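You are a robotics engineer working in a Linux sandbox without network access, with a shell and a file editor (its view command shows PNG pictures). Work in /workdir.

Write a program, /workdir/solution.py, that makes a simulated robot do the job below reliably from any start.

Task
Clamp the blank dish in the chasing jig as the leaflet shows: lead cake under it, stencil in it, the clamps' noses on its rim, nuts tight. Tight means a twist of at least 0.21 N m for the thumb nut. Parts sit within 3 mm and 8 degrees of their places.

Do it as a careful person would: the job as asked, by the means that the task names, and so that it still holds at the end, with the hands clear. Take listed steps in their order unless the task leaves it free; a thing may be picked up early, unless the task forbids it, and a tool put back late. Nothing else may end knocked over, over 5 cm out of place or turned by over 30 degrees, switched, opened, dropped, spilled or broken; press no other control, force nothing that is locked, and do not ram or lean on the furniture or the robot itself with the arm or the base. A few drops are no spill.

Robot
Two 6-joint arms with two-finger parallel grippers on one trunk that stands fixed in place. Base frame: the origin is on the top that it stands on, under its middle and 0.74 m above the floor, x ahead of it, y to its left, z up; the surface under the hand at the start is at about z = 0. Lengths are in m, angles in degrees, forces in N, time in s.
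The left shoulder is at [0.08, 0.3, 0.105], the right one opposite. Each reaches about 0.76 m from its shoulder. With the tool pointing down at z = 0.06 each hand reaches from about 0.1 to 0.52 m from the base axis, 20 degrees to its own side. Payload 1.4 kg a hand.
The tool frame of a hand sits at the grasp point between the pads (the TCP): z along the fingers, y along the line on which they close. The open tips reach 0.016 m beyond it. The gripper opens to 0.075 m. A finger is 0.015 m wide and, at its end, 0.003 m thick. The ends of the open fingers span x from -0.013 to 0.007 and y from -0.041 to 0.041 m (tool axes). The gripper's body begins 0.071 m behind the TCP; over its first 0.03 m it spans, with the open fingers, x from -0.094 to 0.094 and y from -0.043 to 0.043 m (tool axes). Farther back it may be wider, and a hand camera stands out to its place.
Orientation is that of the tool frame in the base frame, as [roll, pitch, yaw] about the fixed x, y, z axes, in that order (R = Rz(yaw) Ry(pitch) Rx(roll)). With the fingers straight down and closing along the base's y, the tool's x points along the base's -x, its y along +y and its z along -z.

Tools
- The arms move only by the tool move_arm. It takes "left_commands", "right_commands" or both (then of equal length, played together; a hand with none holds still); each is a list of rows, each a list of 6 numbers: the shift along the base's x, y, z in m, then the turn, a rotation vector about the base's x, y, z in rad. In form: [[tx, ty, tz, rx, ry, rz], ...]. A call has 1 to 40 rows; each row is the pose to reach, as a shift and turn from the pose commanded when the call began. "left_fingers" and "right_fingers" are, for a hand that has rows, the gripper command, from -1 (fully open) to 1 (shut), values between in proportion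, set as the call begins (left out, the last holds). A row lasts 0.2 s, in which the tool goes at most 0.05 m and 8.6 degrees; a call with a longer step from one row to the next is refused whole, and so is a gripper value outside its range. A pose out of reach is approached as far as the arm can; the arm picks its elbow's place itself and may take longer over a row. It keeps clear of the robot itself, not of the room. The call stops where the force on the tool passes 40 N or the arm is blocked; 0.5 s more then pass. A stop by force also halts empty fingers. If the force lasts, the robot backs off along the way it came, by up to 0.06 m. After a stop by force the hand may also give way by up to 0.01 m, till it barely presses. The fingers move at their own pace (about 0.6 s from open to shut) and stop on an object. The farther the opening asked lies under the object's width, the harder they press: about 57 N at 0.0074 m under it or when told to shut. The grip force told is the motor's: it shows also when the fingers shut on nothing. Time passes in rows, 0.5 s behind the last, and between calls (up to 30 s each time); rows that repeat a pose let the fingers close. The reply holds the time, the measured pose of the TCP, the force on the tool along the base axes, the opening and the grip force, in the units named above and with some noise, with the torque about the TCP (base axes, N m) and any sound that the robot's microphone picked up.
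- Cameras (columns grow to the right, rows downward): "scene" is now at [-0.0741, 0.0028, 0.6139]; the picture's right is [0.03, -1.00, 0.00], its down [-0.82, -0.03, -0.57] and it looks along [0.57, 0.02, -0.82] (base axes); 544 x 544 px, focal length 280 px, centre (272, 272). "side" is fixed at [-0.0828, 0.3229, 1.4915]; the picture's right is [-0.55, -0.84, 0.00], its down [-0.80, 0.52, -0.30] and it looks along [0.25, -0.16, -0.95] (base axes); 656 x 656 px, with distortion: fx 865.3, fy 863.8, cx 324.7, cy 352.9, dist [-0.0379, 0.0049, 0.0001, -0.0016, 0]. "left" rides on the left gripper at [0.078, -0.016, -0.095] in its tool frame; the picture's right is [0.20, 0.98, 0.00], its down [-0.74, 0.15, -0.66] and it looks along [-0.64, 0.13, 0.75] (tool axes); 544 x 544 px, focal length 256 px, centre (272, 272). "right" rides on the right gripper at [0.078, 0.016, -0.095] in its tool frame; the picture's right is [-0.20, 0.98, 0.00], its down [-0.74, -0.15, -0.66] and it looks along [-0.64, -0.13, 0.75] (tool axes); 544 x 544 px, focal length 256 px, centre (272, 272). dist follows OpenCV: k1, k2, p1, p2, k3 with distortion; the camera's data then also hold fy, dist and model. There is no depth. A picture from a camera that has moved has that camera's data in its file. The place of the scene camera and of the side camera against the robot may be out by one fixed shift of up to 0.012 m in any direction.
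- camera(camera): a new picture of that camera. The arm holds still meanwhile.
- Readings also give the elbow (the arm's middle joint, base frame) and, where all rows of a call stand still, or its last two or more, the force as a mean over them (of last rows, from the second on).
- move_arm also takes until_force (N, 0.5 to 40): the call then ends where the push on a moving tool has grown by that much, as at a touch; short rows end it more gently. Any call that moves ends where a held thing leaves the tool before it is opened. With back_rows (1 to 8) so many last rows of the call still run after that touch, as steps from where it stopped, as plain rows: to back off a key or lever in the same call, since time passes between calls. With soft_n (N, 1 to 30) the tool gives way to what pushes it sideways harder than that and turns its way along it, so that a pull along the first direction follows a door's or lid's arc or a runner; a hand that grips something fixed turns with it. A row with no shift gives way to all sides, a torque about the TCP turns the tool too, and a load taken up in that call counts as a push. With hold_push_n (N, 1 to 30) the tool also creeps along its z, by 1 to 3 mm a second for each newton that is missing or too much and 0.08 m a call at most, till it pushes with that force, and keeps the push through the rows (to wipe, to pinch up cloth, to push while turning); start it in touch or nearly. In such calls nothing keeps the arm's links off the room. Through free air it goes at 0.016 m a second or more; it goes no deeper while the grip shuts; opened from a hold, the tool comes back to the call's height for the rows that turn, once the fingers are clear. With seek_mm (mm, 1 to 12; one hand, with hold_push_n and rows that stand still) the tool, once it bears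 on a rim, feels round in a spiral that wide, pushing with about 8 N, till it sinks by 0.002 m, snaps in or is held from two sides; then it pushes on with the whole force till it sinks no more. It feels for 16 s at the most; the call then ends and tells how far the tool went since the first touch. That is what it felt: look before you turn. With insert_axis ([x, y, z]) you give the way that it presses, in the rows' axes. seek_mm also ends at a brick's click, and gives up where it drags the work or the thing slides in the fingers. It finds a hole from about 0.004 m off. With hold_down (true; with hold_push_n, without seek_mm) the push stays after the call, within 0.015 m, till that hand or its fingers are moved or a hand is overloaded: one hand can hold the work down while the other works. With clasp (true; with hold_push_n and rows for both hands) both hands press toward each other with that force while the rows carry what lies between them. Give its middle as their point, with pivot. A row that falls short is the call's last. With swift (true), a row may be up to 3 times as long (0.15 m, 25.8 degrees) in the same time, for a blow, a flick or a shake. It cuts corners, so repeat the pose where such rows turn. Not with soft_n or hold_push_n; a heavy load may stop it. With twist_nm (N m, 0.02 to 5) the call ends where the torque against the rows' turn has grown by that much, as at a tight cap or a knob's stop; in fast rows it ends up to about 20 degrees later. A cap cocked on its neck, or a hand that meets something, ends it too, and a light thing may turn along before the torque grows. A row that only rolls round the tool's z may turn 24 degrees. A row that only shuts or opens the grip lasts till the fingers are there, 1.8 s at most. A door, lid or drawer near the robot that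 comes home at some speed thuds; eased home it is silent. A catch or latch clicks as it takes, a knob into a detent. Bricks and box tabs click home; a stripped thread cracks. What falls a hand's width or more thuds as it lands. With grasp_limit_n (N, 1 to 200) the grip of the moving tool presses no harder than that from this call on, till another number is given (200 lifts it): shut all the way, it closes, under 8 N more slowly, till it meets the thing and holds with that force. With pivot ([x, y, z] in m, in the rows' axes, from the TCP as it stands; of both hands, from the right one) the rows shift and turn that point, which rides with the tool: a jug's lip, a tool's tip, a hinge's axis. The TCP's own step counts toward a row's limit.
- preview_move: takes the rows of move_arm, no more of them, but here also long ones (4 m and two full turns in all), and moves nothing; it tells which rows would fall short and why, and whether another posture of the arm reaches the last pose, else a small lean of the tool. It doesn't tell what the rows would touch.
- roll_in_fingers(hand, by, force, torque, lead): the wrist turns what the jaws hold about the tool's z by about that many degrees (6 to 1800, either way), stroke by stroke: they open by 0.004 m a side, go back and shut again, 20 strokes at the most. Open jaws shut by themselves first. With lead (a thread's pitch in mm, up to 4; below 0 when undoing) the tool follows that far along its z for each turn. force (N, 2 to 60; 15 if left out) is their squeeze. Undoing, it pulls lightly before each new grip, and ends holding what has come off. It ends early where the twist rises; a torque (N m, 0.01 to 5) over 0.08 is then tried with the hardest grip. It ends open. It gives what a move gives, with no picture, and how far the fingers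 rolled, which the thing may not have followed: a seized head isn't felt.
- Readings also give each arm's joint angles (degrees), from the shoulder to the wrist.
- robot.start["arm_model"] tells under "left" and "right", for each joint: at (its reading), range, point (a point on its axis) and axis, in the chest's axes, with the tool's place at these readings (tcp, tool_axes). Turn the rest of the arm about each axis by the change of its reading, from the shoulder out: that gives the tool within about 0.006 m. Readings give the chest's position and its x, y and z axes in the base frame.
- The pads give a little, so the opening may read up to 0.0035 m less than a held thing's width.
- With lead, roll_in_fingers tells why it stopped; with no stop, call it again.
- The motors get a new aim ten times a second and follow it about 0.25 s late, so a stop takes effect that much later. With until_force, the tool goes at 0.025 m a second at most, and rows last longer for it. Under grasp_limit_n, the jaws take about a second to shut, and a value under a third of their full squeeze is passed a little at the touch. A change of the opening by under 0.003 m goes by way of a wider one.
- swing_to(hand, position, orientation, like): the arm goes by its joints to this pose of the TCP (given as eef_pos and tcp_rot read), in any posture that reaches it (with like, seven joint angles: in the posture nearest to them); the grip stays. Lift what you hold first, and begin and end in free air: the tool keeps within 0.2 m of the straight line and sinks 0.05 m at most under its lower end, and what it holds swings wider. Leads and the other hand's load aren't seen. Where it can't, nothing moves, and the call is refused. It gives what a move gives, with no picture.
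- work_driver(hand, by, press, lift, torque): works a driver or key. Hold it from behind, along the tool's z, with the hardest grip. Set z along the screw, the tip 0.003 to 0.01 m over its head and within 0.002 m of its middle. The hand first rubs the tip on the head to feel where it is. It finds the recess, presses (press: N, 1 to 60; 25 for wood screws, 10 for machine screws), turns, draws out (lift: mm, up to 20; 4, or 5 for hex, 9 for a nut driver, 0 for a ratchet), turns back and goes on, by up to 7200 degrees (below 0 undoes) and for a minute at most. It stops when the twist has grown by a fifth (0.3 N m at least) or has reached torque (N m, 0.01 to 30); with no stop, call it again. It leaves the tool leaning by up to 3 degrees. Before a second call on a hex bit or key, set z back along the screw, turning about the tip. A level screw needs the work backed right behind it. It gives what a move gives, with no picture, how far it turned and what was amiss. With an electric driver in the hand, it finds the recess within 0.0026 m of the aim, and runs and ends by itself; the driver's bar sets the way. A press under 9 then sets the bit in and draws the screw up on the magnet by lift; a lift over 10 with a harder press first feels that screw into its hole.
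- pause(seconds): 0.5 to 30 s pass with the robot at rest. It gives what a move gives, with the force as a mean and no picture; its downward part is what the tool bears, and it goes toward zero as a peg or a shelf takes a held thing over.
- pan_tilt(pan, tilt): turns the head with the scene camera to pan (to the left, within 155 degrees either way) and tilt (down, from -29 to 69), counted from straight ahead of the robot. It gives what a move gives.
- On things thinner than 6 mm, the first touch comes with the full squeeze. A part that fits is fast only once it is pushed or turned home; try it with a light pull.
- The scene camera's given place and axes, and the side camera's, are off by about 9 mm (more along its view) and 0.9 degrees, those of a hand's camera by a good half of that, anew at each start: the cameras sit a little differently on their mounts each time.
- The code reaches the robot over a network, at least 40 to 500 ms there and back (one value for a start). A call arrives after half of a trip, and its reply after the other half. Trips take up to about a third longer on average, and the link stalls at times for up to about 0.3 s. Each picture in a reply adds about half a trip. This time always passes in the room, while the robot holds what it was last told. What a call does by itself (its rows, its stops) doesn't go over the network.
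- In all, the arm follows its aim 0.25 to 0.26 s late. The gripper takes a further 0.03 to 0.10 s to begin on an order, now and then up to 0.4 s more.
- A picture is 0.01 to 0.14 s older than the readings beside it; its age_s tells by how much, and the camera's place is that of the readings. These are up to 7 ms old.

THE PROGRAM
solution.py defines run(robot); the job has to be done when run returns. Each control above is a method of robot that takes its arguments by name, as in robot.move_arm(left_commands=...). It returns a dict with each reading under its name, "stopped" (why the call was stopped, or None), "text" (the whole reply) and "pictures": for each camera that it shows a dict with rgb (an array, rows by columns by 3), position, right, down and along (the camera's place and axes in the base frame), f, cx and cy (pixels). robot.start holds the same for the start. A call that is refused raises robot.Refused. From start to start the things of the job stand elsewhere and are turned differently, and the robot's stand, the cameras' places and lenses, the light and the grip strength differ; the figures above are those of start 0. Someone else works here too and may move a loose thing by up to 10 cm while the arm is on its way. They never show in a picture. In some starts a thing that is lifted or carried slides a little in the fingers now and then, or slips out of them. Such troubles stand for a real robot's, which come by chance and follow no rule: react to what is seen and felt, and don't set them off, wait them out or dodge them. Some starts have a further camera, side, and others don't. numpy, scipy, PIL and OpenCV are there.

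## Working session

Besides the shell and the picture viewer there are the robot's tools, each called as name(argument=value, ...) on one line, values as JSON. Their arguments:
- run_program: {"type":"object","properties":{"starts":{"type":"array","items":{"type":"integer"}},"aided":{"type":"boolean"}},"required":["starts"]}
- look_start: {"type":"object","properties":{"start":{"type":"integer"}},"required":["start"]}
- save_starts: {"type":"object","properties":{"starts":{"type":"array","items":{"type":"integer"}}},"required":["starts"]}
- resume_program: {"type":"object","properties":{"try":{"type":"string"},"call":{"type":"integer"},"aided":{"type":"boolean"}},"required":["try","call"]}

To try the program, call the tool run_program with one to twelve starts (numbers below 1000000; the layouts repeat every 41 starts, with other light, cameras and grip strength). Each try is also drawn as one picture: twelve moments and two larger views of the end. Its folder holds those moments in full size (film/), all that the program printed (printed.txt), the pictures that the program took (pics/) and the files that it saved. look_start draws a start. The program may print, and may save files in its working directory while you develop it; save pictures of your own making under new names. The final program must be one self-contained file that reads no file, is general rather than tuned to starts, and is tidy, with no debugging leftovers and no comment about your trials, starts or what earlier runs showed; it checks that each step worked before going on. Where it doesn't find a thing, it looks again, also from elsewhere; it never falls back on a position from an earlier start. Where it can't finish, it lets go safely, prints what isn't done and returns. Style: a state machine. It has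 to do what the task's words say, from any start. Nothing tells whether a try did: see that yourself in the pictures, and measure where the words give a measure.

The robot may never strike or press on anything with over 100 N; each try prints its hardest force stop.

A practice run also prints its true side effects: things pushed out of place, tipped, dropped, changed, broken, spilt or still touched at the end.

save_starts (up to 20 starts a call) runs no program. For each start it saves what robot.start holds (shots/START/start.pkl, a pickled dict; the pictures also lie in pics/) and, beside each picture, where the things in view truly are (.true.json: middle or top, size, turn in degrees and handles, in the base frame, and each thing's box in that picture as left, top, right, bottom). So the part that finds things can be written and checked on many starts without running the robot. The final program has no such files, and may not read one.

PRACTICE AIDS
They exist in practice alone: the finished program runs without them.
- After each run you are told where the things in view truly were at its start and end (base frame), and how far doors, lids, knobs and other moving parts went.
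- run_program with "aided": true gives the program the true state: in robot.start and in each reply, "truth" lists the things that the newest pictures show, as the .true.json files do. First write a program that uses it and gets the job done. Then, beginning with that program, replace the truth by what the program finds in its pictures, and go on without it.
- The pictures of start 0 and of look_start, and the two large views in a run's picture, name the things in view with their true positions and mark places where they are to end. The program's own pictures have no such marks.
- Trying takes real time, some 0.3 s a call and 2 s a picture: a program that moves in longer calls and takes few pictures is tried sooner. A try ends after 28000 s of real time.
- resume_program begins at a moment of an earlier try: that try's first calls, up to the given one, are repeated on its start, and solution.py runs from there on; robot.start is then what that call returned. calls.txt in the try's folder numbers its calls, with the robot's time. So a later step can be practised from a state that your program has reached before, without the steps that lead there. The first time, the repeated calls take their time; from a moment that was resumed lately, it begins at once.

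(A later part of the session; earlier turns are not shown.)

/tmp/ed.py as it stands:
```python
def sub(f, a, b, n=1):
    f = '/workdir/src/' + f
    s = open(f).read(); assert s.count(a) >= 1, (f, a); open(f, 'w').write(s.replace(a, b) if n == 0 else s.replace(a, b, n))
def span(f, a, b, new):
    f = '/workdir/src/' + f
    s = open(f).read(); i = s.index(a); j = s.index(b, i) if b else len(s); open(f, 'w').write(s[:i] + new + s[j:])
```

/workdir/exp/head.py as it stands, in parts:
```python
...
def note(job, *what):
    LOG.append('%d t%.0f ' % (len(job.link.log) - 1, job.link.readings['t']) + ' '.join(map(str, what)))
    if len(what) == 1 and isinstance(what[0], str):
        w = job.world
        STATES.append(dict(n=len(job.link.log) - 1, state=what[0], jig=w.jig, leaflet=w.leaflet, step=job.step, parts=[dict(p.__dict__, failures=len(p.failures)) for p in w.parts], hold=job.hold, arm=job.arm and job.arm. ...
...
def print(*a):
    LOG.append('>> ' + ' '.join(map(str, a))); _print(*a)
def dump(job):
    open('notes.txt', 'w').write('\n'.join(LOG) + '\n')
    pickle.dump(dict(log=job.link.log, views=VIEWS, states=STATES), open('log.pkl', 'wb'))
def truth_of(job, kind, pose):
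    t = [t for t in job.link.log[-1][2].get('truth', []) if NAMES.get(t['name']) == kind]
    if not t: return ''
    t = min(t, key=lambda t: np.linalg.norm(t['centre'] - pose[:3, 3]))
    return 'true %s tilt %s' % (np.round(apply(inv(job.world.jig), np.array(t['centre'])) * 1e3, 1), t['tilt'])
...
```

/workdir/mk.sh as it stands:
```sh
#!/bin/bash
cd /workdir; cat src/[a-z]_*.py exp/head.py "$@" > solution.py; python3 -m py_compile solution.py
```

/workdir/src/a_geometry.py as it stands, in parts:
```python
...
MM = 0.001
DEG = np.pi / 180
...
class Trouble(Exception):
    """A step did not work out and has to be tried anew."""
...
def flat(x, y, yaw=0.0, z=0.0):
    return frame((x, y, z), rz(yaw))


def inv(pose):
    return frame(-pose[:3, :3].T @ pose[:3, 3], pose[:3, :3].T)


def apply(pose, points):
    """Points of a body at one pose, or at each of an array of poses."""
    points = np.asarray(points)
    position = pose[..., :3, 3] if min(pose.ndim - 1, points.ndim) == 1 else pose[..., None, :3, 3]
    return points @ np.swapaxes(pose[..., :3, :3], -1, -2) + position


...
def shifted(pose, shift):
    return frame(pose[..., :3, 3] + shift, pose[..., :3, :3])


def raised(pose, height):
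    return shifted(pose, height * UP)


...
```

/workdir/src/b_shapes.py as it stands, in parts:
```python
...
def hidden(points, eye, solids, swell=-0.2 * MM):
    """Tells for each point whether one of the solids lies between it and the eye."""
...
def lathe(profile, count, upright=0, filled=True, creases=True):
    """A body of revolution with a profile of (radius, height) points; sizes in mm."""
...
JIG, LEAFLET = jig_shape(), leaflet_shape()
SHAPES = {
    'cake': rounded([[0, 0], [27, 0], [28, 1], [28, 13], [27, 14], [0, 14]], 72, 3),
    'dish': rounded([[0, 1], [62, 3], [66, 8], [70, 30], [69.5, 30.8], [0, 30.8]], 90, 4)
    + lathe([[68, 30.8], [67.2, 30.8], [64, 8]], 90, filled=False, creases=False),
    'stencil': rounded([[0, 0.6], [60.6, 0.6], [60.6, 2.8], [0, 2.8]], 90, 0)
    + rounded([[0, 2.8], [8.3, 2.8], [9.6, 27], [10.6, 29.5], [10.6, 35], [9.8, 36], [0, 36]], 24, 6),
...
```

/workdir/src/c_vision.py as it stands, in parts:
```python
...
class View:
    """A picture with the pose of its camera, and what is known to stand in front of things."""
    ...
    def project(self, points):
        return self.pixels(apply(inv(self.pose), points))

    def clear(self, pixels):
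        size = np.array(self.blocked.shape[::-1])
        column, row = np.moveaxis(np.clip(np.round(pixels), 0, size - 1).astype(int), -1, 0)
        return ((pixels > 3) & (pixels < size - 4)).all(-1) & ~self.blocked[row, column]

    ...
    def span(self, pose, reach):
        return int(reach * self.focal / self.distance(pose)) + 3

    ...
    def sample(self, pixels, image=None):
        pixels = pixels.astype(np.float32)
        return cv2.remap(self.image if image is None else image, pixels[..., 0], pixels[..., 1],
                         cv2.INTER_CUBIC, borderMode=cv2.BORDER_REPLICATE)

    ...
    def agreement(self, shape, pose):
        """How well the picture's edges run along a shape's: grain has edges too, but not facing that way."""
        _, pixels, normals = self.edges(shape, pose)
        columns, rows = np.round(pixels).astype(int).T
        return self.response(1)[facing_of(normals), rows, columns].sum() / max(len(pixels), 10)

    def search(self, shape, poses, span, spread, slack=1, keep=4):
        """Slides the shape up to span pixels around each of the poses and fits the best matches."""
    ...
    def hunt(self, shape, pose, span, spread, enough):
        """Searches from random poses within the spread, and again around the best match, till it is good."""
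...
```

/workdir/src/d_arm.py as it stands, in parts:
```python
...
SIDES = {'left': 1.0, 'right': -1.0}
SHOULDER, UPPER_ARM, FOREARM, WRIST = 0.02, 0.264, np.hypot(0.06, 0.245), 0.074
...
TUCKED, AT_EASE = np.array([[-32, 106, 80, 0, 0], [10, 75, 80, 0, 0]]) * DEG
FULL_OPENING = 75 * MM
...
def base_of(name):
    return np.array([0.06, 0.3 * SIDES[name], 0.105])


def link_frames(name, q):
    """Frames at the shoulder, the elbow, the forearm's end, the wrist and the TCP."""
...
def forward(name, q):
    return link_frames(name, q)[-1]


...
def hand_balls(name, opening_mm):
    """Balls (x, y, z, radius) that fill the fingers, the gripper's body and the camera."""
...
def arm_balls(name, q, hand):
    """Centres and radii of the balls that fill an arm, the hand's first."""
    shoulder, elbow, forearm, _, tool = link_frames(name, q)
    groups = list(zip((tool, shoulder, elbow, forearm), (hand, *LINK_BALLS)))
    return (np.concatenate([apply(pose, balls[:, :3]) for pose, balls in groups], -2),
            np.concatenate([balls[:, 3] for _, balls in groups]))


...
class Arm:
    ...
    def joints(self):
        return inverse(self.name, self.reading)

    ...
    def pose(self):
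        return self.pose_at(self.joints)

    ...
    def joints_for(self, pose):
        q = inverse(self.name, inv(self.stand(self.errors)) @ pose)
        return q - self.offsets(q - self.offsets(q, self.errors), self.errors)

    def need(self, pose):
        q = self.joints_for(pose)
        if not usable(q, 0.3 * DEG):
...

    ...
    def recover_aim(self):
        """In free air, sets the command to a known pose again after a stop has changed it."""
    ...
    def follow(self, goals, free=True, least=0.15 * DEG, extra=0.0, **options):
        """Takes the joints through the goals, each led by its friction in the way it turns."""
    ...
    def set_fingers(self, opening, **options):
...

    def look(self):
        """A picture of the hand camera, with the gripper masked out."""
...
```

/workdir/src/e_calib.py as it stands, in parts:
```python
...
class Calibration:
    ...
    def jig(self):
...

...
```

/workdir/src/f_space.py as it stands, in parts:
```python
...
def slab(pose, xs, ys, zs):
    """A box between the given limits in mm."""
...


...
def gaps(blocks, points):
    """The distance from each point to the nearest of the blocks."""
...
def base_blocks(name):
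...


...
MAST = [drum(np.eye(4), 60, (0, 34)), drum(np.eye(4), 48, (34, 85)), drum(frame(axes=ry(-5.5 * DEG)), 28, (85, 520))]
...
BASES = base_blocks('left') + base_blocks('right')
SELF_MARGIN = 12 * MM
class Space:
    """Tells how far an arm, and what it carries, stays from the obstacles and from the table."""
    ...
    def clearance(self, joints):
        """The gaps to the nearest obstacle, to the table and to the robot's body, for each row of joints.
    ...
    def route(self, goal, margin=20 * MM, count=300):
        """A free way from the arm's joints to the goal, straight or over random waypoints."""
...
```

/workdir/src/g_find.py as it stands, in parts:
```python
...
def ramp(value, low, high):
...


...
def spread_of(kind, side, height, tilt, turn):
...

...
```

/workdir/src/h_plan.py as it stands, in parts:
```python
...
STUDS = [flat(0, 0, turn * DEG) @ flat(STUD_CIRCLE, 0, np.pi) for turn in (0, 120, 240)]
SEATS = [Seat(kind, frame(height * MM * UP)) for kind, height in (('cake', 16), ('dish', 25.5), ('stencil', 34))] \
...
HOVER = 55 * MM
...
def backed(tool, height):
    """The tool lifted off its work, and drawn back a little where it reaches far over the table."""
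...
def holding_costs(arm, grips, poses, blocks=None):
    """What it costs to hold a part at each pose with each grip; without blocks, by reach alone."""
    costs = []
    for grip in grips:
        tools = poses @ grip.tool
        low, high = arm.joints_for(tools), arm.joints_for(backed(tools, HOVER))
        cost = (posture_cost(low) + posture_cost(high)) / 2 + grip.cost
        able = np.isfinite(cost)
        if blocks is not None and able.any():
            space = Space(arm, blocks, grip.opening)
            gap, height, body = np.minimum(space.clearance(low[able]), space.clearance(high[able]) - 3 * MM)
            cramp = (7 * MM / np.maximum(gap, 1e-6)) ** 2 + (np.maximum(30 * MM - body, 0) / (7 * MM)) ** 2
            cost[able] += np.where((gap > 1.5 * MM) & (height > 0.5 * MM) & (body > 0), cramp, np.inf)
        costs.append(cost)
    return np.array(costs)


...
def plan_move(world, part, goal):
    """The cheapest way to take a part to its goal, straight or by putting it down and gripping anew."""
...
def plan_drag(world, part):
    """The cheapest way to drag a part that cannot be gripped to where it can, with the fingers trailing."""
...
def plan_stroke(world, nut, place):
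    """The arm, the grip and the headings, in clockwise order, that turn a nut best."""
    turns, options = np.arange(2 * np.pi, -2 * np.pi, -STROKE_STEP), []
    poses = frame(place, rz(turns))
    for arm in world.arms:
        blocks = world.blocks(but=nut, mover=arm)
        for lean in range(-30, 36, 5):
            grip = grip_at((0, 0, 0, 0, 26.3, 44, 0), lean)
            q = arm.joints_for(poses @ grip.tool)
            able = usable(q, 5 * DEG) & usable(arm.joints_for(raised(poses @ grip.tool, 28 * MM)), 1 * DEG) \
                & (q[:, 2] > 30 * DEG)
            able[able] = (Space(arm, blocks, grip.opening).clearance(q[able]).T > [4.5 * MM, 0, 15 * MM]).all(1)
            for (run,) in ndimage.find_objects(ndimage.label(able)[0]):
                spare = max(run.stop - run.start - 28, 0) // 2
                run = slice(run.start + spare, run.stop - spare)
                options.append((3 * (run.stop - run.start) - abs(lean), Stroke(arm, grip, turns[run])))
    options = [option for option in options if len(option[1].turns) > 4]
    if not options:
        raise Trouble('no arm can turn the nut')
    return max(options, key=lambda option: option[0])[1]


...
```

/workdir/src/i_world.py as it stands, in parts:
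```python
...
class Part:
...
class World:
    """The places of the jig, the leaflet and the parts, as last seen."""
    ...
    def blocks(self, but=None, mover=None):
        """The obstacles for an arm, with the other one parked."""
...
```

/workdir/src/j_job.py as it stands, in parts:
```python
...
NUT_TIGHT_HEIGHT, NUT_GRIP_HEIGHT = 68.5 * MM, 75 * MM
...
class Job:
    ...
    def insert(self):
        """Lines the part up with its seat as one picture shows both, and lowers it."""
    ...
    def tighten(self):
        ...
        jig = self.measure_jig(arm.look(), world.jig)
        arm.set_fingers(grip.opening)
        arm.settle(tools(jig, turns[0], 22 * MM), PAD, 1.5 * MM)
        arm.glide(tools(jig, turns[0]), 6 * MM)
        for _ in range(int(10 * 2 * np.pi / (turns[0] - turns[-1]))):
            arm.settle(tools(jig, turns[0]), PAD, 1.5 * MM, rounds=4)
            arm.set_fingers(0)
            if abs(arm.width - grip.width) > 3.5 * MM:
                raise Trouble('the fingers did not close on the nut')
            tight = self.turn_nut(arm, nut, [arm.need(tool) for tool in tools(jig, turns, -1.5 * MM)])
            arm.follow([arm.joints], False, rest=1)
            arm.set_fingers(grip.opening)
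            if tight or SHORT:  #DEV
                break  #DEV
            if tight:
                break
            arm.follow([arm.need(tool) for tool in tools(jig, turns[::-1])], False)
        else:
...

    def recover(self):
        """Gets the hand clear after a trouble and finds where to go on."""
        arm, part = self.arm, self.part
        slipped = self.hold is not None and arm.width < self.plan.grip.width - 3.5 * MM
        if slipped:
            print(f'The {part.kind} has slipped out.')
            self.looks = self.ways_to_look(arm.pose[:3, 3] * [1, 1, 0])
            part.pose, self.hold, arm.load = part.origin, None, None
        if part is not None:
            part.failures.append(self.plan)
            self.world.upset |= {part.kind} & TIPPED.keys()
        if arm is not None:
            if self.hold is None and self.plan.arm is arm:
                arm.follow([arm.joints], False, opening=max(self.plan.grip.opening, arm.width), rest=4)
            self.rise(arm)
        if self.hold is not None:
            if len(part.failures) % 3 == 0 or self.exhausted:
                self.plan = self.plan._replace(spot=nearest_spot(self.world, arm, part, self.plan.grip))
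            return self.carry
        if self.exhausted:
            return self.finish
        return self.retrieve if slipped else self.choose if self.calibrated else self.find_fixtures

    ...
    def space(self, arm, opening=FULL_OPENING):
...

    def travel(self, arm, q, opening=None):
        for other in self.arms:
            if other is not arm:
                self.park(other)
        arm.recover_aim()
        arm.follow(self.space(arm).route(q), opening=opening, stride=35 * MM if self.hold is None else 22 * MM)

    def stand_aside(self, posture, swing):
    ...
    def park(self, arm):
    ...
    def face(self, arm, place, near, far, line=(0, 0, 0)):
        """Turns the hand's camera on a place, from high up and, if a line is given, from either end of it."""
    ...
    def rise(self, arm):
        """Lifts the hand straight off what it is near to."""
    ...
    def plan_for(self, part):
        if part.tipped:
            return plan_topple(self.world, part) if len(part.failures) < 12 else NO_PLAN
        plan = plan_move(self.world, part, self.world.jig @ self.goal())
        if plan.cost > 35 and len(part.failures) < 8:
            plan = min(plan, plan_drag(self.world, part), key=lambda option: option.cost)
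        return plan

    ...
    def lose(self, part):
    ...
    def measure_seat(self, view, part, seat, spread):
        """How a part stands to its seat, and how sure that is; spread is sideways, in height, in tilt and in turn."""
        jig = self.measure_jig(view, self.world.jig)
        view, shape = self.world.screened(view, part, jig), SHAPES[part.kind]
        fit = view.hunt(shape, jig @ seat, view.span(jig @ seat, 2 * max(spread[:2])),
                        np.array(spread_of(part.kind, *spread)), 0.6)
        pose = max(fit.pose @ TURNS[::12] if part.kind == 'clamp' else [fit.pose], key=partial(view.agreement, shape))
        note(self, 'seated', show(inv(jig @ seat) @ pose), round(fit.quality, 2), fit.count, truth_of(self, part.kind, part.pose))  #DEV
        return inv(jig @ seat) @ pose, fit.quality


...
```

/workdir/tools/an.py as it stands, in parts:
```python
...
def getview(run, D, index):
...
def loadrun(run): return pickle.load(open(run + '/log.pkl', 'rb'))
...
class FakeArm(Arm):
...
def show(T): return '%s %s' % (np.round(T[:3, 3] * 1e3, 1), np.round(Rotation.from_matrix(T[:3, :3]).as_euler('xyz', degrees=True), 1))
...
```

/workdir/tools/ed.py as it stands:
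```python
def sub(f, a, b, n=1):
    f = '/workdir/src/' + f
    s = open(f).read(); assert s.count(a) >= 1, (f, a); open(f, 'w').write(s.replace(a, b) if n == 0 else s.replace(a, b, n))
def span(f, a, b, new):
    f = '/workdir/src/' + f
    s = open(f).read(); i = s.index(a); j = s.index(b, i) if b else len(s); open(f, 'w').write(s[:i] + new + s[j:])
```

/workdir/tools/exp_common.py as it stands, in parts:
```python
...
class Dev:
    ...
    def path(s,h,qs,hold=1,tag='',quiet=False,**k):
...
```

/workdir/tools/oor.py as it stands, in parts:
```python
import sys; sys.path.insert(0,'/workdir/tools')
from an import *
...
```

```bash
cd /workdir; export OMP_NUM_THREADS=1; ls runs/032_start40; cat > tools/gd.py <<'P'
import sys; sys.path.insert(0,'/workdir/tools')
from an import *
import re
o=pickle.load(open('/workdir/runs/032_start40/guard.pkl','rb'))
print(len(o))
from collections import Counter
print(Counter(re.sub(r'[\d.]+','N',re.sub(r'row [\d, ]+\(','(',x['text']))[:90] for x in o).most_common(6))
rows=[]
for x in o:
    m=re.search(r"\(row (\d+): the arm would meet the robot's body",x['text'])
    arm=FakeArm(x['name']); sp=Space(arm,MAST,x['opening'])
    if m:
        k=int(m[1])-1
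        if k<11: continue
        g=sp.clearance(x['qs'][k-1:k+1])[2]
        rows.append((x['opening'],g[0],g[1],1))
    elif 'every row' in x['text']:
        g=sp.clearance(x['qs'][-1:])[2]; rows.append((x['opening'],g[0],g[0],0))
r=np.array(rows)*[1e3,1e3,1e3,1]
for op in (75,43,0):
    a=r[(np.round(r[:,0])==op)&(r[:,3]==1)]; b=r[(np.round(r[:,0])==op)&(r[:,3]==0)]
    print(op,len(a),np.percentile(a[:,2],[0,5,25,50,75,95,100]),'free',len(b),np.percentile(b[:,2],[0,50,100]) if len(b) else '')
P
python3 tools/gd.py
```

```text
calls.txt
film
film.png
guard.pkl
pics
printed.txt
solution.py
630
[("right hand would fall short: (row N: the arm would meet the robot's body; short by N m and", 423), ("left hand would fall short: (row N: the arm would meet the robot's body; short by N m and ", 165), ('every row is in reach', 22), ('right hand would fall short: (row N: joint N at its end (N is at the shoulder); short by N', 12), ('left hand would fall short: (row N: joint N at its end (N is at the shoulder); short by N ', 8)]
75 195 [-28.46 -17.71 -11.69  -5.83  -0.76  13.84  37.45] free 8 [-28.8   -4.06  -0.42]
43 201 [-29.28 -20.45 -10.03  -5.    -0.59   8.41  21.86] free 3 [-17.03  -2.62  -0.31]
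0 192 [-32.5  -21.89 -14.37  -9.45  -3.92   7.77  18.91] free 11 [-11.36  -5.27  -0.14]
```

```bash
cd /workdir; export OMP_NUM_THREADS=1; cat > tools/gd2.py <<'P'
import sys; sys.path.insert(0,'/workdir/tools')
from an import *
import re
o=pickle.load(open('/workdir/runs/032_start40/guard.pkl','rb'))
data=[]
for x in o:
    m=re.search(r"\(row (\d+): the arm would meet the robot's body",x['text'])
    if m and int(m[1])>11:
        k=int(m[1])-1; data.append((x['name'],x['opening'],x['qs'][k-1]))
pickle.dump(data,open('/workdir/v/guard_pts.pkl','wb'))
out=[]
for name,op,q in data:
    arm=FakeArm(name); sp=Space(arm,MAST,op); g=sp.clearance(q[None])[2,0]
    c,r=arm_balls(name,q[None],sp.hand); n=len(sp.hand)
    gb=np.array([gaps([b],c)[0]-r for b in base_blocks(name)])
    i,j=np.unravel_index(gb.argmin(),gb.shape)
    T=forward(name,q)
    out.append((g,name,op,q,i,j,n,gb.min(),T,sp.hand[j] if j<n else np.zeros(4)))
out.sort(key=lambda t:-t[0])
for g,name,op,q,i,j,n,gm,T,b in out[:32]:
    loc=apply(inv(T),base_of(name)*[1,1,0]+np.array([[0,0,0.04],[0,0,0.105]]))
    print('%5.1f'%(g/MM),name[0],int(op*1e3),np.round(q/DEG).astype(int),'blk',i,np.round(b/MM).astype(int),'%.0f'%(gm/MM),'tcp',np.round((T[:3,3]-base_of(name)*[1,1,0])/MM).astype(int),'base in tool',np.round(loc/MM).astype(int).tolist())
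P
python3 tools/gd2.py
cat > tools/pl40.py <<'P'
import sys; sys.path.insert(0,'/workdir/tools')
from an import *
def world_for(x,y,kind='nut',jy=-0.07):
    arms=[FakeArm(n) for n in SIDES]
    for a in arms: a.q=np.r_[120*DEG*SIDES[a.name],AT_EASE]
    w=World(arms); w.jig=flat(0.335,jy); w.leaflet=flat(0.6,jy-0.04)
    p=Part.__new__(Part); p.__dict__.update(kind=kind,pose=flat(x,y),failures=[],relays=0,seat=None,tipped=False,distance=1,fallen=False)
    w.parts=[p]; return w,p
if __name__=='__main__':
  for x,y in ((0.122,-0.37),(0.14,-0.211),(0.125,-0.3),(0.115,-0.33)):
    w,p=world_for(x,y)
    for f in (lambda:plan_move(w,p,w.jig@SEATS[-1].pose),lambda:plan_drag(w,p)):
        pl=f()
        if pl.arm is None: print(x,y,'none'); continue
        sp=Space(pl.arm,w.blocks(p,pl.arm),pl.grip.opening); q=pl.arm.joints_for(np.array([pl.tool,backed(pl.tool,HOVER)]))
        print(x,y,round(pl.cost,1),pl.arm.name,np.round(q/DEG).astype(int).tolist(),sp.clearance(q)[2]/MM,Space(pl.arm,w.blocks(p,pl.arm),FULL_OPENING).clearance(q)[2]/MM,pl.spot is not None and pl.spot[:2,3])
P
python3 tools/pl40.py
```

```text
 41.2 l 75 [-81 -11 143  59 -37  71] blk 0 [-51 -50 -47   9] 53 tcp [ 154 -119   69] base in tool [[-91, -171, -36], [-50, -171, -87]]
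 24.4 r 75 [ 71 -18 148  59  38 -75] blk 2 [-55  51 -60  10] 36 tcp [169  74  69] base in tool [[-101, 150, -44], [-61, 150, -95]]
 23.8 l 43 [ 93   4 125  76   8 -16] blk 0 [-1 23 13  2] 36 tcp [ 27 131  65] base in tool [[90, 72, 72], [119, 72, 13]]
 23.4 r 43 [ 53   9 127  78 -19  26] blk 0 [ -6 -23  13   2] 35 tcp [ 12 138  68] base in tool [[30, -124, 60], [71, -124, 9]]
 23.0 r 0 [-101  -13  136   76  -11   30] blk 2 [-16 -22 -88  24] 35 tcp [ 37 -94  71] base in tool [[29, -91, 46], [54, -91, -15]]
 22.4 r 43 [ 36 -15 138  72 -17  48] blk 0 [ -6 -23  13   2] 34 tcp [ 39 126  70] base in tool [[-7, -132, 30], [18, -132, -31]]
 22.1 r 75 [-115    7  124   76  -15   27] blk 0 [ -6 -39  13   2] 34 tcp [   0 -149   66] base in tool [[59, -123, 66], [92, -123, 10]]
 21.5 r 0 [-61 -21 136  76  -7 -67] blk 0 [ 4 -2 13  2] 34 tcp [  36 -108   68] base in tool [[27, 102, 49], [25, 116, -14]]
 21.4 r 75 [-80  -8 132  73 -11  33] blk 0 [ -6 -39  13   2] 33 tcp [  74 -108   69] base in tool [[52, -113, 49], [74, -113, -12]]
 21.4 r 75 [ 62 -27 148  48 -27 -67] blk 0 [  1  44 -23   5] 33 tcp [ 43 168  26] base in tool [[78, 144, -60], [46, 144, -117]]
 21.3 r 75 [-90  14 120  80  13 -18] blk 0 [-6 39 13  2] 33 tcp [ -50 -134   65] base in tool [[68, 98, 83], [107, 98, 31]]
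 20.8 r 75 [-70 -22 137  68   9 -67] blk 2 [ -4  51 -60  10] 33 tcp [ -14 -150   69] base in tool [[-13, 150, 27], [-2, 150, -37]]
 20.4 l 75 [ 64 -15 150  44 -32  90] blk 0 [-51 -50 -47   9] 32 tcp [-39 206  37] base in tool [[-105, -168, -71], [-70, -168, -126]]
 19.0 r 75 [-37  -5 133  72  17 -39] blk 0 [-6 39 13  2] 31 tcp [  51 -131   65] base in tool [[26, 135, 40], [54, 135, -19]]
 18.1 r 75 [ 57 -14 148  58  28 -65] blk 2 [-38  51 -60  10] 30 tcp [157  34  40] base in tool [[-55, 148, -33], [-22, 148, -89]]
 17.5 l 0 [ 68 -25 152  57  16 -76] blk 2 [-44  22 -88  24] 30 tcp [125  72  23] base in tool [[-52, 131, -33], [-33, 131, -95]]
 17.0 l 75 [-43 -32 152  49  40  73] blk 0 [  1 -44 -23   5] 29 tcp [  60 -158   30] base in tool [[74, -132, -77], [31, -132, -126]]
 16.9 r 75 [-95 -22 145  51 -17 -69] blk 0 [ 3 41 -5  3] 29 tcp [  -6 -171   23] base in tool [[58, 157, -38], [38, 157, -99]]
 16.4 l 43 [ 45 -28 145  68 -14  74] blk 0 [ -6 -23  13   2] 28 tcp [ 23 139  59] base in tool [[-52, -132, 6], [-36, -132, -57]]
 15.9 r 75 [ 62 -22 151  57  36 -79] blk 2 [-55  51 -60  10] 28 tcp [173  46  59] base in tool [[-102, 140, -51], [-63, 140, -103]]
 15.5 r 0 [ 71  -1 140  78   5 -87] blk 0 [-34  -7 -23   5] 27 tcp [82 57 36] base in tool [[-59, 71, 39], [-52, 109, -13]]
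 15.3 l 0 [ 85 -19 134  71  -7 -31] blk 2 [  82  -17 -100   19] 27 tcp [ 13 118  69] base in tool [[100, 57, 40], [101, 67, -24]]
 15.0 r 75 [-121  -13  135   69   -5   26] blk 0 [  4 -39  13   2] 27 tcp [ -32 -117   59] base in tool [[84, -81, 36], [98, -81, -27]]
 14.6 l 0 [-53 -17 136  79  13  66] blk 2 [-16 -22 -88  24] 27 tcp [ 56 -70  64] base in tool [[40, -67, 50], [36, -92, -10]]
 14.6 r 75 [-86 -12 147  47 -26  84] blk 0 [-51 -50 -47   9] 27 tcp [ 124 -158   28] base in tool [[-82, -176, -54], [-53, -176, -112]]
 14.3 r 43 [ 83  -2 132  79  14 -24] blk 2 [ 4 23 13  2] 26 tcp [68 84 74] base in tool [[29, 94, 58], [63, 94, 2]]
 13.5 r 43 [-68 -24 140  73  15 -59] blk 2 [ -4  35 -60  10] 25 tcp [ -34 -123   72] base in tool [[-26, 127, 25], [-7, 127, -37]]
 13.2 l 0 [ 69   0 132  74 -26 -37] blk 2 [  82  -17 -100   19] 25 tcp [ -6 121  54] base in tool [[118, 0, 32], [125, 37, -21]]
 13.2 r 0 [-101  -37  153   54  -25  -67] blk 2 [-16  22 -88  24] 25 tcp [   9 -137   23] base in tool [[62, 113, -51], [32, 113, -108]]
 13.1 r 43 [-52 -43 154  50  29  56] blk 0 [  3 -25  -5   3] 25 tcp [  49 -140   31] base in tool [[87, -99, -68], [52, -99, -123]]
 12.7 r 75 [ 74 -26 144  55 -17 -65] blk 0 [ 4 40  8  2] 25 tcp [ 36 158  36] base in tool [[70, 144, -27], [49, 144, -89]]
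 12.4 r 43 [ 68 -24 148  54 -27 -85] blk 0 [  1  28 -23   5] 24 tcp [ 26 155  17] base in tool [[31, 150, -41], [2, 150, -99]]
0.122 -0.37 none
0.122 -0.37 37.7 right [[-75, -16, 145, 65, -7, 29], [-75, -20, 135, 79, -7, 29]] [ 4.08 15.77] [-13.74 -11.72] [ 0.17 -0.45]
0.14 -0.211 4.5 right [[30, -12, 143, 58, -5, 30], [30, -17, 134, 73, -5, 30]] [20.01 28.23] [20.01 18.47] False
0.14 -0.211 25.2 right [[36, -24, 146, 59, 0, 36], [36, -27, 134, 73, 0, 36]] [19.09 29.5 ] [11.78 12.19] [ 0.14 -0.12]
0.125 -0.3 none
0.125 -0.3 56.4 left [[-71, 55, 64, 18, 38, -46], [-69, 48, 65, 25, 39, -44]] [1.6  4.08] [-17.32 -15.31] [ 0.21 -0.3 ]
0.115 -0.33 none
0.115 -0.33 none
```

```bash
cd /workdir; export OMP_NUM_THREADS=1; cat > tools/gd3.py <<'P'
import sys; sys.path.insert(0,'/workdir/tools')
from an import *
import re
o=pickle.load(open('/workdir/runs/032_start40/guard.pkl','rb'))
G={}
free=[]
for x in o:
    m=re.search(r"\(row (\d+): the arm would meet the robot's body",x['text'])
    if m and int(m[1])>11:
        k=int(m[1])-1; G.setdefault((x['name'],round(x['opening']*1e3)),[]).append((x['qs'][k-1]+x['qs'][k])/2)
C=[]
for (name,op),qs in G.items():
    qs=np.array(qs); hand=hand_balls(name,op); c,r=arm_balls(name,qs,hand); n=len(hand)
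    sh=link_frames(name,qs)[0]; h=(c[:,:n]-sh[:,None,:3,3])@sh[:,:3,:3]; h[...,2]-=np.clip(h[...,2],0,UPPER_ARM)
    C.append((c[:,:n]-base_of(name)*[1,1,0],r[:n],np.linalg.norm(h,axis=2),hand,qs))
def sd(p,half,cz,rad=0):
    b=np.abs(p-[0,0,cz])-half
    side=np.hypot(np.maximum(b[...,0],0),np.maximum(b[...,1],0))-rad; h=b[...,2]
    return np.where((side>0)&(h>0),np.hypot(side,h),np.maximum(side,h))
def model(x,parts=False):
    x=x*MM; out=[]
    for c,r,up,hand,qs in C:
        finger=hand[:,2]>-65*MM; cam=hand[:,0]>8*MM
        rr=r+np.where(finger,x[8]+x[11]*ramp(-hand[:,2],0,60*MM),np.where(cam,x[9],0))
        t=[sd(c,np.array([x[0],x[1],x[2]]),0)-rr-x[6], sd(c,np.array([0,0,x[4]]),0,x[3])-rr-x[6], up-rr-x[5], sd(c,np.array([0,0,0.145]),0,x[7])-rr-x[6]]
        t=np.array([a.min(1) for a in t]); out.append(t.T if parts else t.min(0))
    return np.concatenate(out)/MM
for x0 in ([37,101,70,45,70,36,10,56,0,0,0,0],[37,101,20,42,70,36,12,56,0,0,0,0],[37,101,45,42,70,30,6,50,0,0,0,0]):
    x0=np.array(x0,float)
    s=least_squares(lambda x:np.r_[model(x),(x-x0)*0.05],x0,loss='soft_l1',f_scale=3,diff_step=None,x_scale=10)
    e=model(s.x); print(s.x,'\n  ',np.percentile(e,[0,1,5,25,50,75,95,99,100]),np.bincount(model(s.x,True).argmin(1)))
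P
python3 tools/gd3.py
```

```text
[147.4  176.04  83.97  44.17  70.     7.41 -41.94  44.2   39.61  18.52  -0.    -8.92] 
   [-0.06 -0.   -0.   -0.   -0.   -0.   -0.   -0.    1.08] [587   0   1]
[148.25 168.02  77.32  42.    70.     8.93 -41.88  44.17  39.55   0.     0.    -8.92] 
   [-0.12 -0.01 -0.01 -0.01  0.    0.    0.    0.    1.07] [586   0   1   1]
[148.25 168.02  77.35  42.    70.     8.91 -41.89  44.15  39.56  -0.     0.    -8.92] 
   [-0.11 -0.01 -0.01 -0.01  0.    0.    0.    0.    1.07] [586   0   1   1]
```

```bash
cd /workdir; export OMP_NUM_THREADS=1; python3 - <<'P'
s=open('tools/gd3.py').read()
a=s.index('def sd('); b=s.index('def model')
s=s[:a]+'''def sd(p,half,cz,rad=0):
    b=np.abs(p-[0,0,cz])-half
    side=np.hypot(np.maximum(b[...,0],0),np.maximum(b[...,1],0))+np.minimum(np.maximum(b[...,0],b[...,1]),0)-rad; h=b[...,2]
    return np.where((side>0)&(h>0),np.hypot(side,h),np.maximum(side,h))
'''+s[b:]
s=s.replace("(x-x0)*0.05],x0,","(x-x0)*0.15],x0,")
s+='''
e=model(s.x); qs=np.vstack([c[4] for c in C]); P=model(s.x,True); ops=np.concatenate([[op]*len(v) for (n,op),v in G.items()]); nm=np.concatenate([[n]*len(v) for (n,op),v in G.items()])
for i in np.r_[np.argsort(-e)[:14],np.argsort(e)[:6]]:
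    T=forward(nm[i],qs[i]); print('%.1f'%e[i],nm[i][0],ops[i],np.round(qs[i]/DEG).astype(int),P[i].round(),np.round((T[:3,3]-base_of(nm[i])*[1,1,0])/MM))
'''
open('tools/gd3.py','w').write(s)
P
python3 tools/gd3.py
```

```text
[ 56.53 128.44  81.13  45.    70.    45.39 -25.06  79.14   0.45  -7.32  -0.     3.16] 
   [-12.73 -10.09  -7.31  -2.85   0.04   2.67   6.52  13.01  19.45] [203   0 352  33]
[ 59.33 131.44  83.93  42.    70.    45.39 -28.04  81.64   0.61  -7.21  -0.     3.02] 
   [-12.4  -10.2   -7.26  -2.78   0.02   2.6    6.51  13.    19.64] [204   0 358  26]
[ 7.44 75.38 41.41 11.42 70.   44.45 34.43 11.42 -1.08 -6.16  0.    6.01] 
   [-18.59 -10.31  -7.51  -2.55   0.29   2.44   5.66  11.11  23.46] [239   0 335  14]
23.5 r 75 [ 71 -18 148  60  37 -74] [23. 40. 27. 39.] [167.  73.  69.]
20.4 r 75 [ 63 -22 151  58  36 -78] [20. 31. 21. 31.] [171.  45.  59.]
20.0 l 75 [-82 -11 144  60 -37  70] [20. 58. 43. 57.] [ 152. -118.   69.]
16.0 l 75 [ 42 -27 153  54  14 -91] [18. 22. 16. 22.] [155.  29.  20.]
14.8 r 75 [ 58 -14 148  58  28 -65] [15. 33. 22. 33.] [155.  33.  40.]
12.7 r 75 [-51 -16 153  55 -28  66] [13. 23. 20. 23.] [152.  -8.  28.]
10.9 r 0 [ 18 -19 149  44  31 -21] [48. 34. 11. 20.] [166. -52.  33.]
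10.6 r 0 [ 38 -36 155  52  36 -25] [47. 34. 11. 11.] [147. -28.  48.]
10.4 r 43 [-18 -41 159  48 -42 -70] [10. 30. 18. 27.] [149.  38.  19.]
10.4 r 0 [ 74 -19 142  44   1   2] [19. 37. 10. 28.] [ 50. 179.  28.]
10.1 l 0 [-75 -19 139  51 -24  11] [57. 47. 10. 20.] [ 117. -142.   60.]
9.6 r 75 [-82 -16 143  43  -4 -21] [11. 32. 10. 27.] [  22. -180.   16.]
8.1 l 43 [-30 -41 148  59  15  48] [30. 28.  8. 15.] [104. -73.  45.]
7.8 r 0 [-15 -13 146  69  14  69] [23. 21.  8. 21.] [ 73. -21.  19.]
-18.6 r 43 [ -1   7 145  66 -15  18] [-19.  -1.   3.  -1.] [44. 55. 22.]
-12.4 r 43 [-15 -12 138  76  -3   7] [ 11.  11. -12.   6.] [69. -5. 60.]
-12.1 l 43 [ 71 -38 141  77   2  76] [-12.  31.  -2.  10.] [ -2. 107.  76.]
-12.1 r 75 [ -4   3 131  78   6  -9] [ 28.  23. -12.  23.] [ 84. -29.  63.]
-10.9 r 43 [-11 -28 142  73  -2  11] [ 14.  13. -11.  -7.] [70.  0. 59.]
-10.6 l 0 [-57   6 135  72  -9  14] [ 27.  35. -11.  17.] [ 76. -48.  41.]
```

```bash
cd /workdir; export OMP_NUM_THREADS=1; cat > tools/br.py <<'P'
import sys; sys.path.insert(0,'/workdir/tools')
from an import *
import re, json
def stats(view,pose):
    pts=lathe([[0,0],[12,2],[12,8],[12,14],[9,15.25],[0,15.25]],24).rows[:,:3]
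    pts=apply(pose,pts); pts=pts[~hidden(pts,view.pose[:3,3],view.screens)]
    px=view.project(pts); px=px[view.clear(px)]
    r,g,b=np.log(np.maximum(view.sample(px[None])[0],0)+4).T
    y=(r+g)/2-b
    return len(px),np.percentile(y,[25,50,75]).round(2),round(float(np.mean((y>0.5)&(r-g<0.5))),2)
res=[];neg=[]
for run in sorted(glob.glob('/workdir/runs/030*'))+sorted(glob.glob('/workdir/runs/025*')):
    D=loadrun(run)
    for st in D['states']:
        if st['state']=='inspect' and st['step']>=3:
            v=[v for v in D['views'] if v['index']>st['n']][0]
            view=getview(run,D,v['index'])
            jig=view.hunt(JIG,st['jig'],8,np.repeat((3*MM,0.6*DEG),3),0.55).pose
            seat=jig@SEATS[st['step']%3+6].pose
            fit=view.hunt(SHAPES['nut'],seat,view.span(seat,5*MM),np.array(spread_of('nut',2.5*MM,0.7*MM,0.8*DEG,0)),0.6)
            (res if st['step']>=6 else neg).append((stats(view,fit.pose),round(fit.quality,2),round(view.agreement(SHAPES['nut'],fit.pose),2),run[-11:],v['index']))
res.sort(key=lambda t:t[0][2]); neg.sort(key=lambda t:-t[0][2])
print(len(res),len(neg))
for t in res[:6]: print('nut',t)
print('nut agreement',np.percentile([t[2] for t in res],[0,5,50]),'quality',np.percentile([t[1] for t in res],[0,5,50]))
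for t in neg[:6]: print('bare',t)
print('bare agreement',np.percentile([t[2] for t in neg],[50,95,100]),'quality',np.percentile([t[1] for t in neg],[50,95,100]))
f='/workdir/runs/031_start38/pics/441_right'; pic=json.load(open(f+'.json')); pic['rgb']=cv2.imread(f+'.png')[...,::-1].copy()
view=View(pic); view.blocked[385:]=True
j=view.hunt(JIG,flat(0.335,-0.07),56,np.repeat((15*MM,4*DEG),3),0.7)
for k in range(3):
    seat=j.pose@SEATS[6+k].pose; fit=view.hunt(SHAPES['nut'],seat,view.span(seat,5*MM),np.array(spread_of('nut',2.5*MM,0.7*MM,0.8*DEG,0)),0.6)
    print(k,round(j.quality,2),stats(view,fit.pose),round(fit.quality,2),round(view.agreement(SHAPES['nut'],fit.pose),2))
P
timeout 200 python3 tools/br.py; grep -n "BASES\|SELF_MARGIN\|FULL_OPENING" src/*.py
```

```text
src/d_arm.py:15:FULL_OPENING = 75 * MM
src/d_arm.py:202:            options[self.name + '_fingers'] = float(np.clip(1 - 2 * opening / FULL_OPENING, -1, 1))
src/d_arm.py:306:        if self.mount_quality < 0.85 and self.width > 0.9 * FULL_OPENING:
src/f_space.py:71:BASES = base_blocks('left') + base_blocks('right')
src/f_space.py:72:SELF_MARGIN = 12 * MM
src/f_space.py:95:                (gaps(BASES, centres) - radii).min(1) - SELF_MARGIN]
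src/i_world.py:37:        blocks = MAST + BASES
src/i_world.py:50:                blocks += [block._replace(radius=block.radius + SELF_MARGIN, half=block.half + SELF_MARGIN * UP)
src/j_job.py:143:            self.travel(arm, arm.need(backed(plan.tool, HOVER)), FULL_OPENING)
src/j_job.py:196:        arm.set_fingers(FULL_OPENING)
src/j_job.py:333:        self.travel(arm, arm.need(tools(world.jig, turns[0], 28 * MM)), FULL_OPENING)
src/j_job.py:354:        arm.set_fingers(FULL_OPENING)
src/j_job.py:422:    def space(self, arm, opening=FULL_OPENING):
src/j_job.py:457:            self.travel(arm, options[costs.argmin()], FULL_OPENING)
src/j_job.py:477:        arm.glide(backed(tool, HOVER), opening=FULL_OPENING)
```

```bash
cd /workdir; export OMP_NUM_THREADS=1 OPENBLAS_NUM_THREADS=1
python3 - <<'P'
s=open('tools/br.py').read()
s=s.replace("for run in sorted(glob.glob('/workdir/runs/030*'))+sorted(glob.glob('/workdir/runs/025*')):","for run in sorted(glob.glob('/workdir/runs/030*'))[int(sys.argv[1])::2]:")
s=s.replace("jig=view.hunt(JIG,st['jig'],8,np.repeat((3*MM,0.6*DEG),3),0.55).pose","jig=view.search(JIG,[st['jig']],8,np.repeat((3*MM,0.6*DEG),3),1,2).pose")
s=s.replace("fit=view.hunt(SHAPES['nut'],seat,view.span(seat,5*MM),np.array(spread_of('nut',2.5*MM,0.7*MM,0.8*DEG,0)),0.6)","fit=view.search(SHAPES['nut'],[seat],view.span(seat,5*MM),np.array(spread_of('nut',2.5*MM,0.7*MM,0.8*DEG,0)))")
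s=s.replace("f='/workdir/runs/031","sys.stdout.flush()\nif sys.argv[1]=='1': sys.exit()\nf='/workdir/runs/031")
open('tools/br.py','w').write(s)
P
(timeout 70 python3 tools/br.py 0 > v/b0.txt 2>&1 & timeout 70 python3 tools/br.py 1 > v/b1.txt 2>&1; wait); cat v/b0.txt v/b1.txt; sed -n 66,104p src/f_space.py
```

```text
15 15
nut ((96, array([0.01, 0.02, 0.03]), 0.0), 0.68, np.float32(0.79), '030_start19', 322)
nut ((96, array([0.13, 0.29, 0.4 ]), 0.08), 0.7, np.float32(0.88), '030_start52', 333)
nut ((96, array([0.78, 0.84, 0.86]), 0.99), 0.87, np.float32(0.86), '030_start45', 484)
nut ((96, array([1.07, 1.12, 1.15]), 0.99), 0.98, np.float32(0.86), '030_start63', 301)
nut ((96, array([0.96, 1.01, 1.04]), 1.0), 0.95, np.float32(0.83), '030_start19', 250)
nut ((96, array([0.92, 0.97, 1.  ]), 1.0), 0.8, np.float32(0.76), '030_start19', 278)
nut agreement [0.73 0.74 0.83] quality [0.68 0.69 0.9 ]
bare ((96, array([0.13, 0.46, 0.59]), 0.18), 0.36, np.float32(0.33), '030_start19', 226)
bare ((96, array([0.09, 0.4 , 0.5 ]), 0.17), 0.31, np.float32(0.28), '030_start52', 196)
bare ((96, array([0.04, 0.36, 0.44]), 0.11), 0.45, np.float32(0.34), '030_start50', 280)
bare ((96, array([-0.02,  0.02,  0.36]), 0.07), 0.45, np.float32(0.35), '030_start45', 365)
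bare ((96, array([0.1 , 0.13, 0.29]), 0.07), 0.29, np.float32(0.31), '030_start52', 237)
bare ((96, array([-0.04,  0.08,  0.11]), 0.0), 0.43, np.float32(0.36), '030_start19', 153)
bare agreement [0.36 0.52 0.57] quality [0.43 0.47 0.48]
0 0.57 (96, array([0.99, 1.03, 1.05]), 0.97) 0.92 0.87
1 0.57 (96, array([0.59, 0.64, 0.87]), 0.9) 0.99 0.86
2 0.57 (96, array([0.01, 0.02, 0.04]), 0.0) 0.5 0.52
15 15
nut ((96, array([0.06, 0.14, 0.26]), 0.0), 0.83, np.float32(0.86), '/030_start2', 335)
nut ((96, array([0.92, 0.96, 1.  ]), 0.97), 0.85, np.float32(0.8), '030_start46', 559)
nut ((96, array([1.1 , 1.14, 1.18]), 0.97), 0.84, np.float32(0.81), '030_start61', 331)
nut ((96, array([0.79, 0.83, 0.86]), 0.99), 0.88, np.float32(0.84), '030_start51', 324)
nut ((96, array([0.95, 1.01, 1.04]), 1.0), 0.83, np.float32(0.69), '/030_start2', 260)
nut ((96, array([0.83, 0.87, 0.89]), 1.0), 0.87, np.float32(0.81), '/030_start2', 300)
nut agreement [0.69 0.73 0.81] quality [0.81 0.82 0.88]
bare ((96, array([0.03, 0.36, 0.46]), 0.14), 0.26, np.float32(0.29), '/030_start2', 201)
bare ((96, array([0.11, 0.14, 0.29]), 0.12), 0.37, np.float32(0.34), '030_start61', 258)
bare ((96, array([0.05, 0.08, 0.12]), 0.08), 0.38, np.float32(0.34), '030_start69', 209)
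bare ((96, array([0.07, 0.2 , 0.49]), 0.06), 0.39, np.float32(0.35), '030_start46', 464)
bare ((96, array([-0.01,  0.  ,  0.02]), 0.05), 0.34, np.float32(0.34), '030_start46', 388)
bare ((96, array([-0.06,  0.04,  0.06]), 0.0), 0.33, np.float32(0.3), '/030_start2', 180)
bare agreement [0.35 0.47 0.48] quality [0.38 0.47 0.47]
            slab(tool, (-60, 8), (-52, 52), (-45, 16)), slab(tool, (8, 100), (-34, 34), (-130, -80))]


MAST = [drum(np.eye(4), 60, (0, 34)), drum(np.eye(4), 48, (34, 85)), drum(frame(axes=ry(-5.5 * DEG)), 28, (85, 520))]
HEAD = drum(frame(axes=ry(-5.5 * DEG)), 110, (520, 700))
BASES = base_blocks('left') + base_blocks('right')
SELF_MARGIN = 12 * MM


class Space:
    """Tells how far an arm, and what it carries, stays from the obstacles and from the table."""

    def __init__(self, arm, blocks, opening, carried=()):
        self.arm, self.blocks = arm, blocks
        self.hand = np.vstack([np.reshape(carried, (-1, 4)), hand_balls(arm.name, round(opening / MM))])

    def clearance(self, joints):
        """The gaps to the nearest obstacle, to the table and to the robot's body, for each row of joints.

        The robot guards its body by its readings, so that gap is reckoned without the errors.
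        """
        if not len(joints):
            return np.zeros((3, 0))
        arm, count = self.arm, len(self.hand)
        centres, radii = arm_balls(arm.name, joints, self.hand)
        shoulder = link_frames(arm.name, joints)[0]
        hand = (centres[:, :count] - shoulder[:, None, :3, 3]) @ shoulder[:, :3, :3]
        hand[..., 2] -= np.clip(hand[..., 2], 0, UPPER_ARM)
        body = [(np.linalg.norm(hand, axis=2) - radii[:count]).min(1) - 36 * MM,
                (gaps(BASES, centres) - radii).min(1) - SELF_MARGIN]
        body += [0.6 * (np.abs(joints - q) @ LEVERS - 35 * MM) for q in arm.barred]
        centres = apply(arm.stand(arm.errors), arm_balls(arm.name, joints + arm.offsets(joints, arm.errors), self.hand)[0])
        return np.array([(gaps(self.blocks, centres) - radii).min(1), (centres[..., 2] - radii).min(1), np.min(body, 0)])

    def room(self, joints):
        """The clearance in transit, where the table may bear parts that were not seen."""
        return (self.clearance(joints) - [[0], [32 * MM], [0]]).min(0)

    def route(self, goal, margin=20 * MM, count=300):
```

```bash
cd /workdir; export OMP_NUM_THREADS=1 OPENBLAS_NUM_THREADS=1; python3 - <<'P'
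import sys
sys.path.insert(0,'tools')
from ed import *
sub('f_space.py', """SELF_MARGIN = 12 * MM
""", """SELF_MARGIN = 12 * MM
# The robot keeps its hands that far from the axis of an upper arm and from the core of a base.
UPPER_ARM_GUARD, BASE_GUARD = 46 * MM, 36 * MM
CORES = [slab(flat(*base_of(name)[:2]), (-8, 8), (-76, 76), (0, 42)) for name in SIDES]
""")
sub('f_space.py', """.min(1) - 36 * MM,
                (gaps(BASES, centres) - radii).min(1) - SELF_MARGIN]
""", """.min(1) - UPPER_ARM_GUARD,
                (gaps(CORES, centres) - radii).min(1) - BASE_GUARD]
""")
sub('h_plan.py', "(np.maximum(30 * MM - body, 0) / (7 * MM)) ** 2", "(np.maximum(25 * MM - body, 0) / (6 * MM)) ** 2")
sub('h_plan.py', "> [4.5 * MM, 0, 15 * MM]", "> [4.5 * MM, 0, 12 * MM]")
sub('j_job.py', "self.travel(arm, arm.need(backed(plan.tool, HOVER)), FULL_OPENING)", "self.travel(arm, arm.need(backed(plan.tool, HOVER)))")
sub('j_job.py', "turns[0], 28 * MM)), FULL_OPENING)", "turns[0], 28 * MM)))")
sub('j_job.py', "options[costs.argmin()], FULL_OPENING)", "options[costs.argmin()])")
sub('j_job.py', """        arm.set_fingers(FULL_OPENING)
        part.pose = shifted(part.pose, shift / 2)""", """        arm.set_fingers(self.widest(arm, arm.joints))
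        part.pose = shifted(part.pose, shift / 2)""")
sub('j_job.py', """    def travel(self, arm, q, opening=None):
        for other in self.arms:
            if other is not arm:
                self.park(other)
        arm.recover_aim()
        arm.follow(self.space(arm).route(q), opening=opening, stride=35 * MM if self.hold is None else 22 * MM)
""", """    def widest(self, arm, q):
        \"\"\"How far the robot's own body lets the empty fingers open at those joints.\"\"\"
        openings = np.linspace(FULL_OPENING, 0, 6)
        gap = np.array([self.space(arm, opening).clearance(q[None])[2, 0] for opening in openings])
        return openings[np.argmax(gap >= min(10 * MM, gap.max() - 2 * MM))]

    def travel(self, arm, q):
        \"\"\"Goes to those joints by a free way; empty fingers open to let the camera see.\"\"\"
        for other in self.arms:
            if other is not arm:
                self.park(other)
        arm.recover_aim()
        if self.hold is not None:
            arm.follow(self.space(arm).route(q), stride=22 * MM)
            return
        at_end = self.widest(arm, q)
        opening = min(at_end, max(self.widest(arm, arm.joints), arm.width))
        arm.follow(self.space(arm, opening).route(q), opening=opening)
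        if opening < at_end - 3 * MM:
            arm.set_fingers(at_end)
""")
sub('j_job.py', "plan.cost > 35 and len(part.failures) < 8", "plan.cost > 35 and len(part.failures) < 14")
sub('j_job.py', """                raise Trouble('the fingers did not close on the nut')
""", """                return self.examine
""")
sub('j_job.py', """    def recover(self):
""", """    def examine(self):
        \"\"\"Looks whether a nut that the fingers did not close on is still on its stud.\"\"\"
        arm, nut = self.arm, self.part
        seat = raised(STUDS[nut.seat % 3], NUT_TIGHT_HEIGHT + 4 * MM)
        arm.set_fingers(self.plan.grip.opening)
        self.rise(arm)
        self.face(arm, apply(self.world.jig, seat[:3, 3]), 0.15, 0.22)
        if self.measure_seat(arm.look(), nut, seat, (1 * MM, 4 * MM, 1 * DEG, 0))[1] < 0.47:
            self.lose(nut)
        raise Trouble('the fingers did not close on the nut')

    def recover(self):
""")
sub('j_job.py', """        note(self, 'seated', show(inv(jig @ seat) @ pose), round(fit.quality, 2), fit.count, truth_of(self, part.kind, part.pose))  #DEV
        return inv(jig @ seat) @ pose, fit.quality
""", """        note(self, 'seated', show(inv(jig @ seat) @ pose), round(fit.quality, 2), round(view.agreement(shape, pose), 2), fit.count, truth_of(self, part.kind, part.pose))  #DEV
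        # A bare stud on its clamp has edges near a nut's, but they do not run along them.
        quality = min(fit.quality, view.agreement(shape, pose) - 0.14) if part.kind == 'nut' else fit.quality
        return inv(jig @ seat) @ pose, quality
""")
P
grep -n "travel(" src/*.py; ./mk.sh; timeout 50 python3 tools/pl40.py
```

```text
src/j_job.py:79:                self.travel(arm, used[-1])
src/j_job.py:143:            self.travel(arm, arm.need(backed(plan.tool, HOVER)))
src/j_job.py:239:        self.travel(arm, arm.need(backed(self.target @ inv(self.hold), HOVER)))
src/j_job.py:333:        self.travel(arm, arm.need(tools(world.jig, turns[0], 28 * MM)))
src/j_job.py:446:    def travel(self, arm, q):
src/j_job.py:482:            self.travel(arm, options[costs.argmin()])
0.122 -0.37 none
0.122 -0.37 35.2 right [[-68, -13, 143, 64, -6, 21], [-68, -18, 133, 79, -6, 21]] [ 5.92 21.13] [-27.69  -4.66] [ 0.17 -0.45]
0.14 -0.211 2.2 right [[36, -23, 148, 56, 0, 36], [36, -27, 137, 70, 0, 36]] [25.27 23.98] [19.41 16.54] False
0.14 -0.211 22.7 right [[36, -24, 146, 59, 0, 36], [36, -27, 134, 73, 0, 36]] [26.09 34.72] [16.1  17.83] [ 0.14 -0.12]
0.125 -0.3 none
0.125 -0.3 38.2 left [[-73, 63, 41, 43, 29, -42], [-72, 58, 39, 52, 30, -40]] [11.82 32.15] [-7.15 34.93] [ 0.2  -0.26]
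0.115 -0.33 none
0.115 -0.33 none
```

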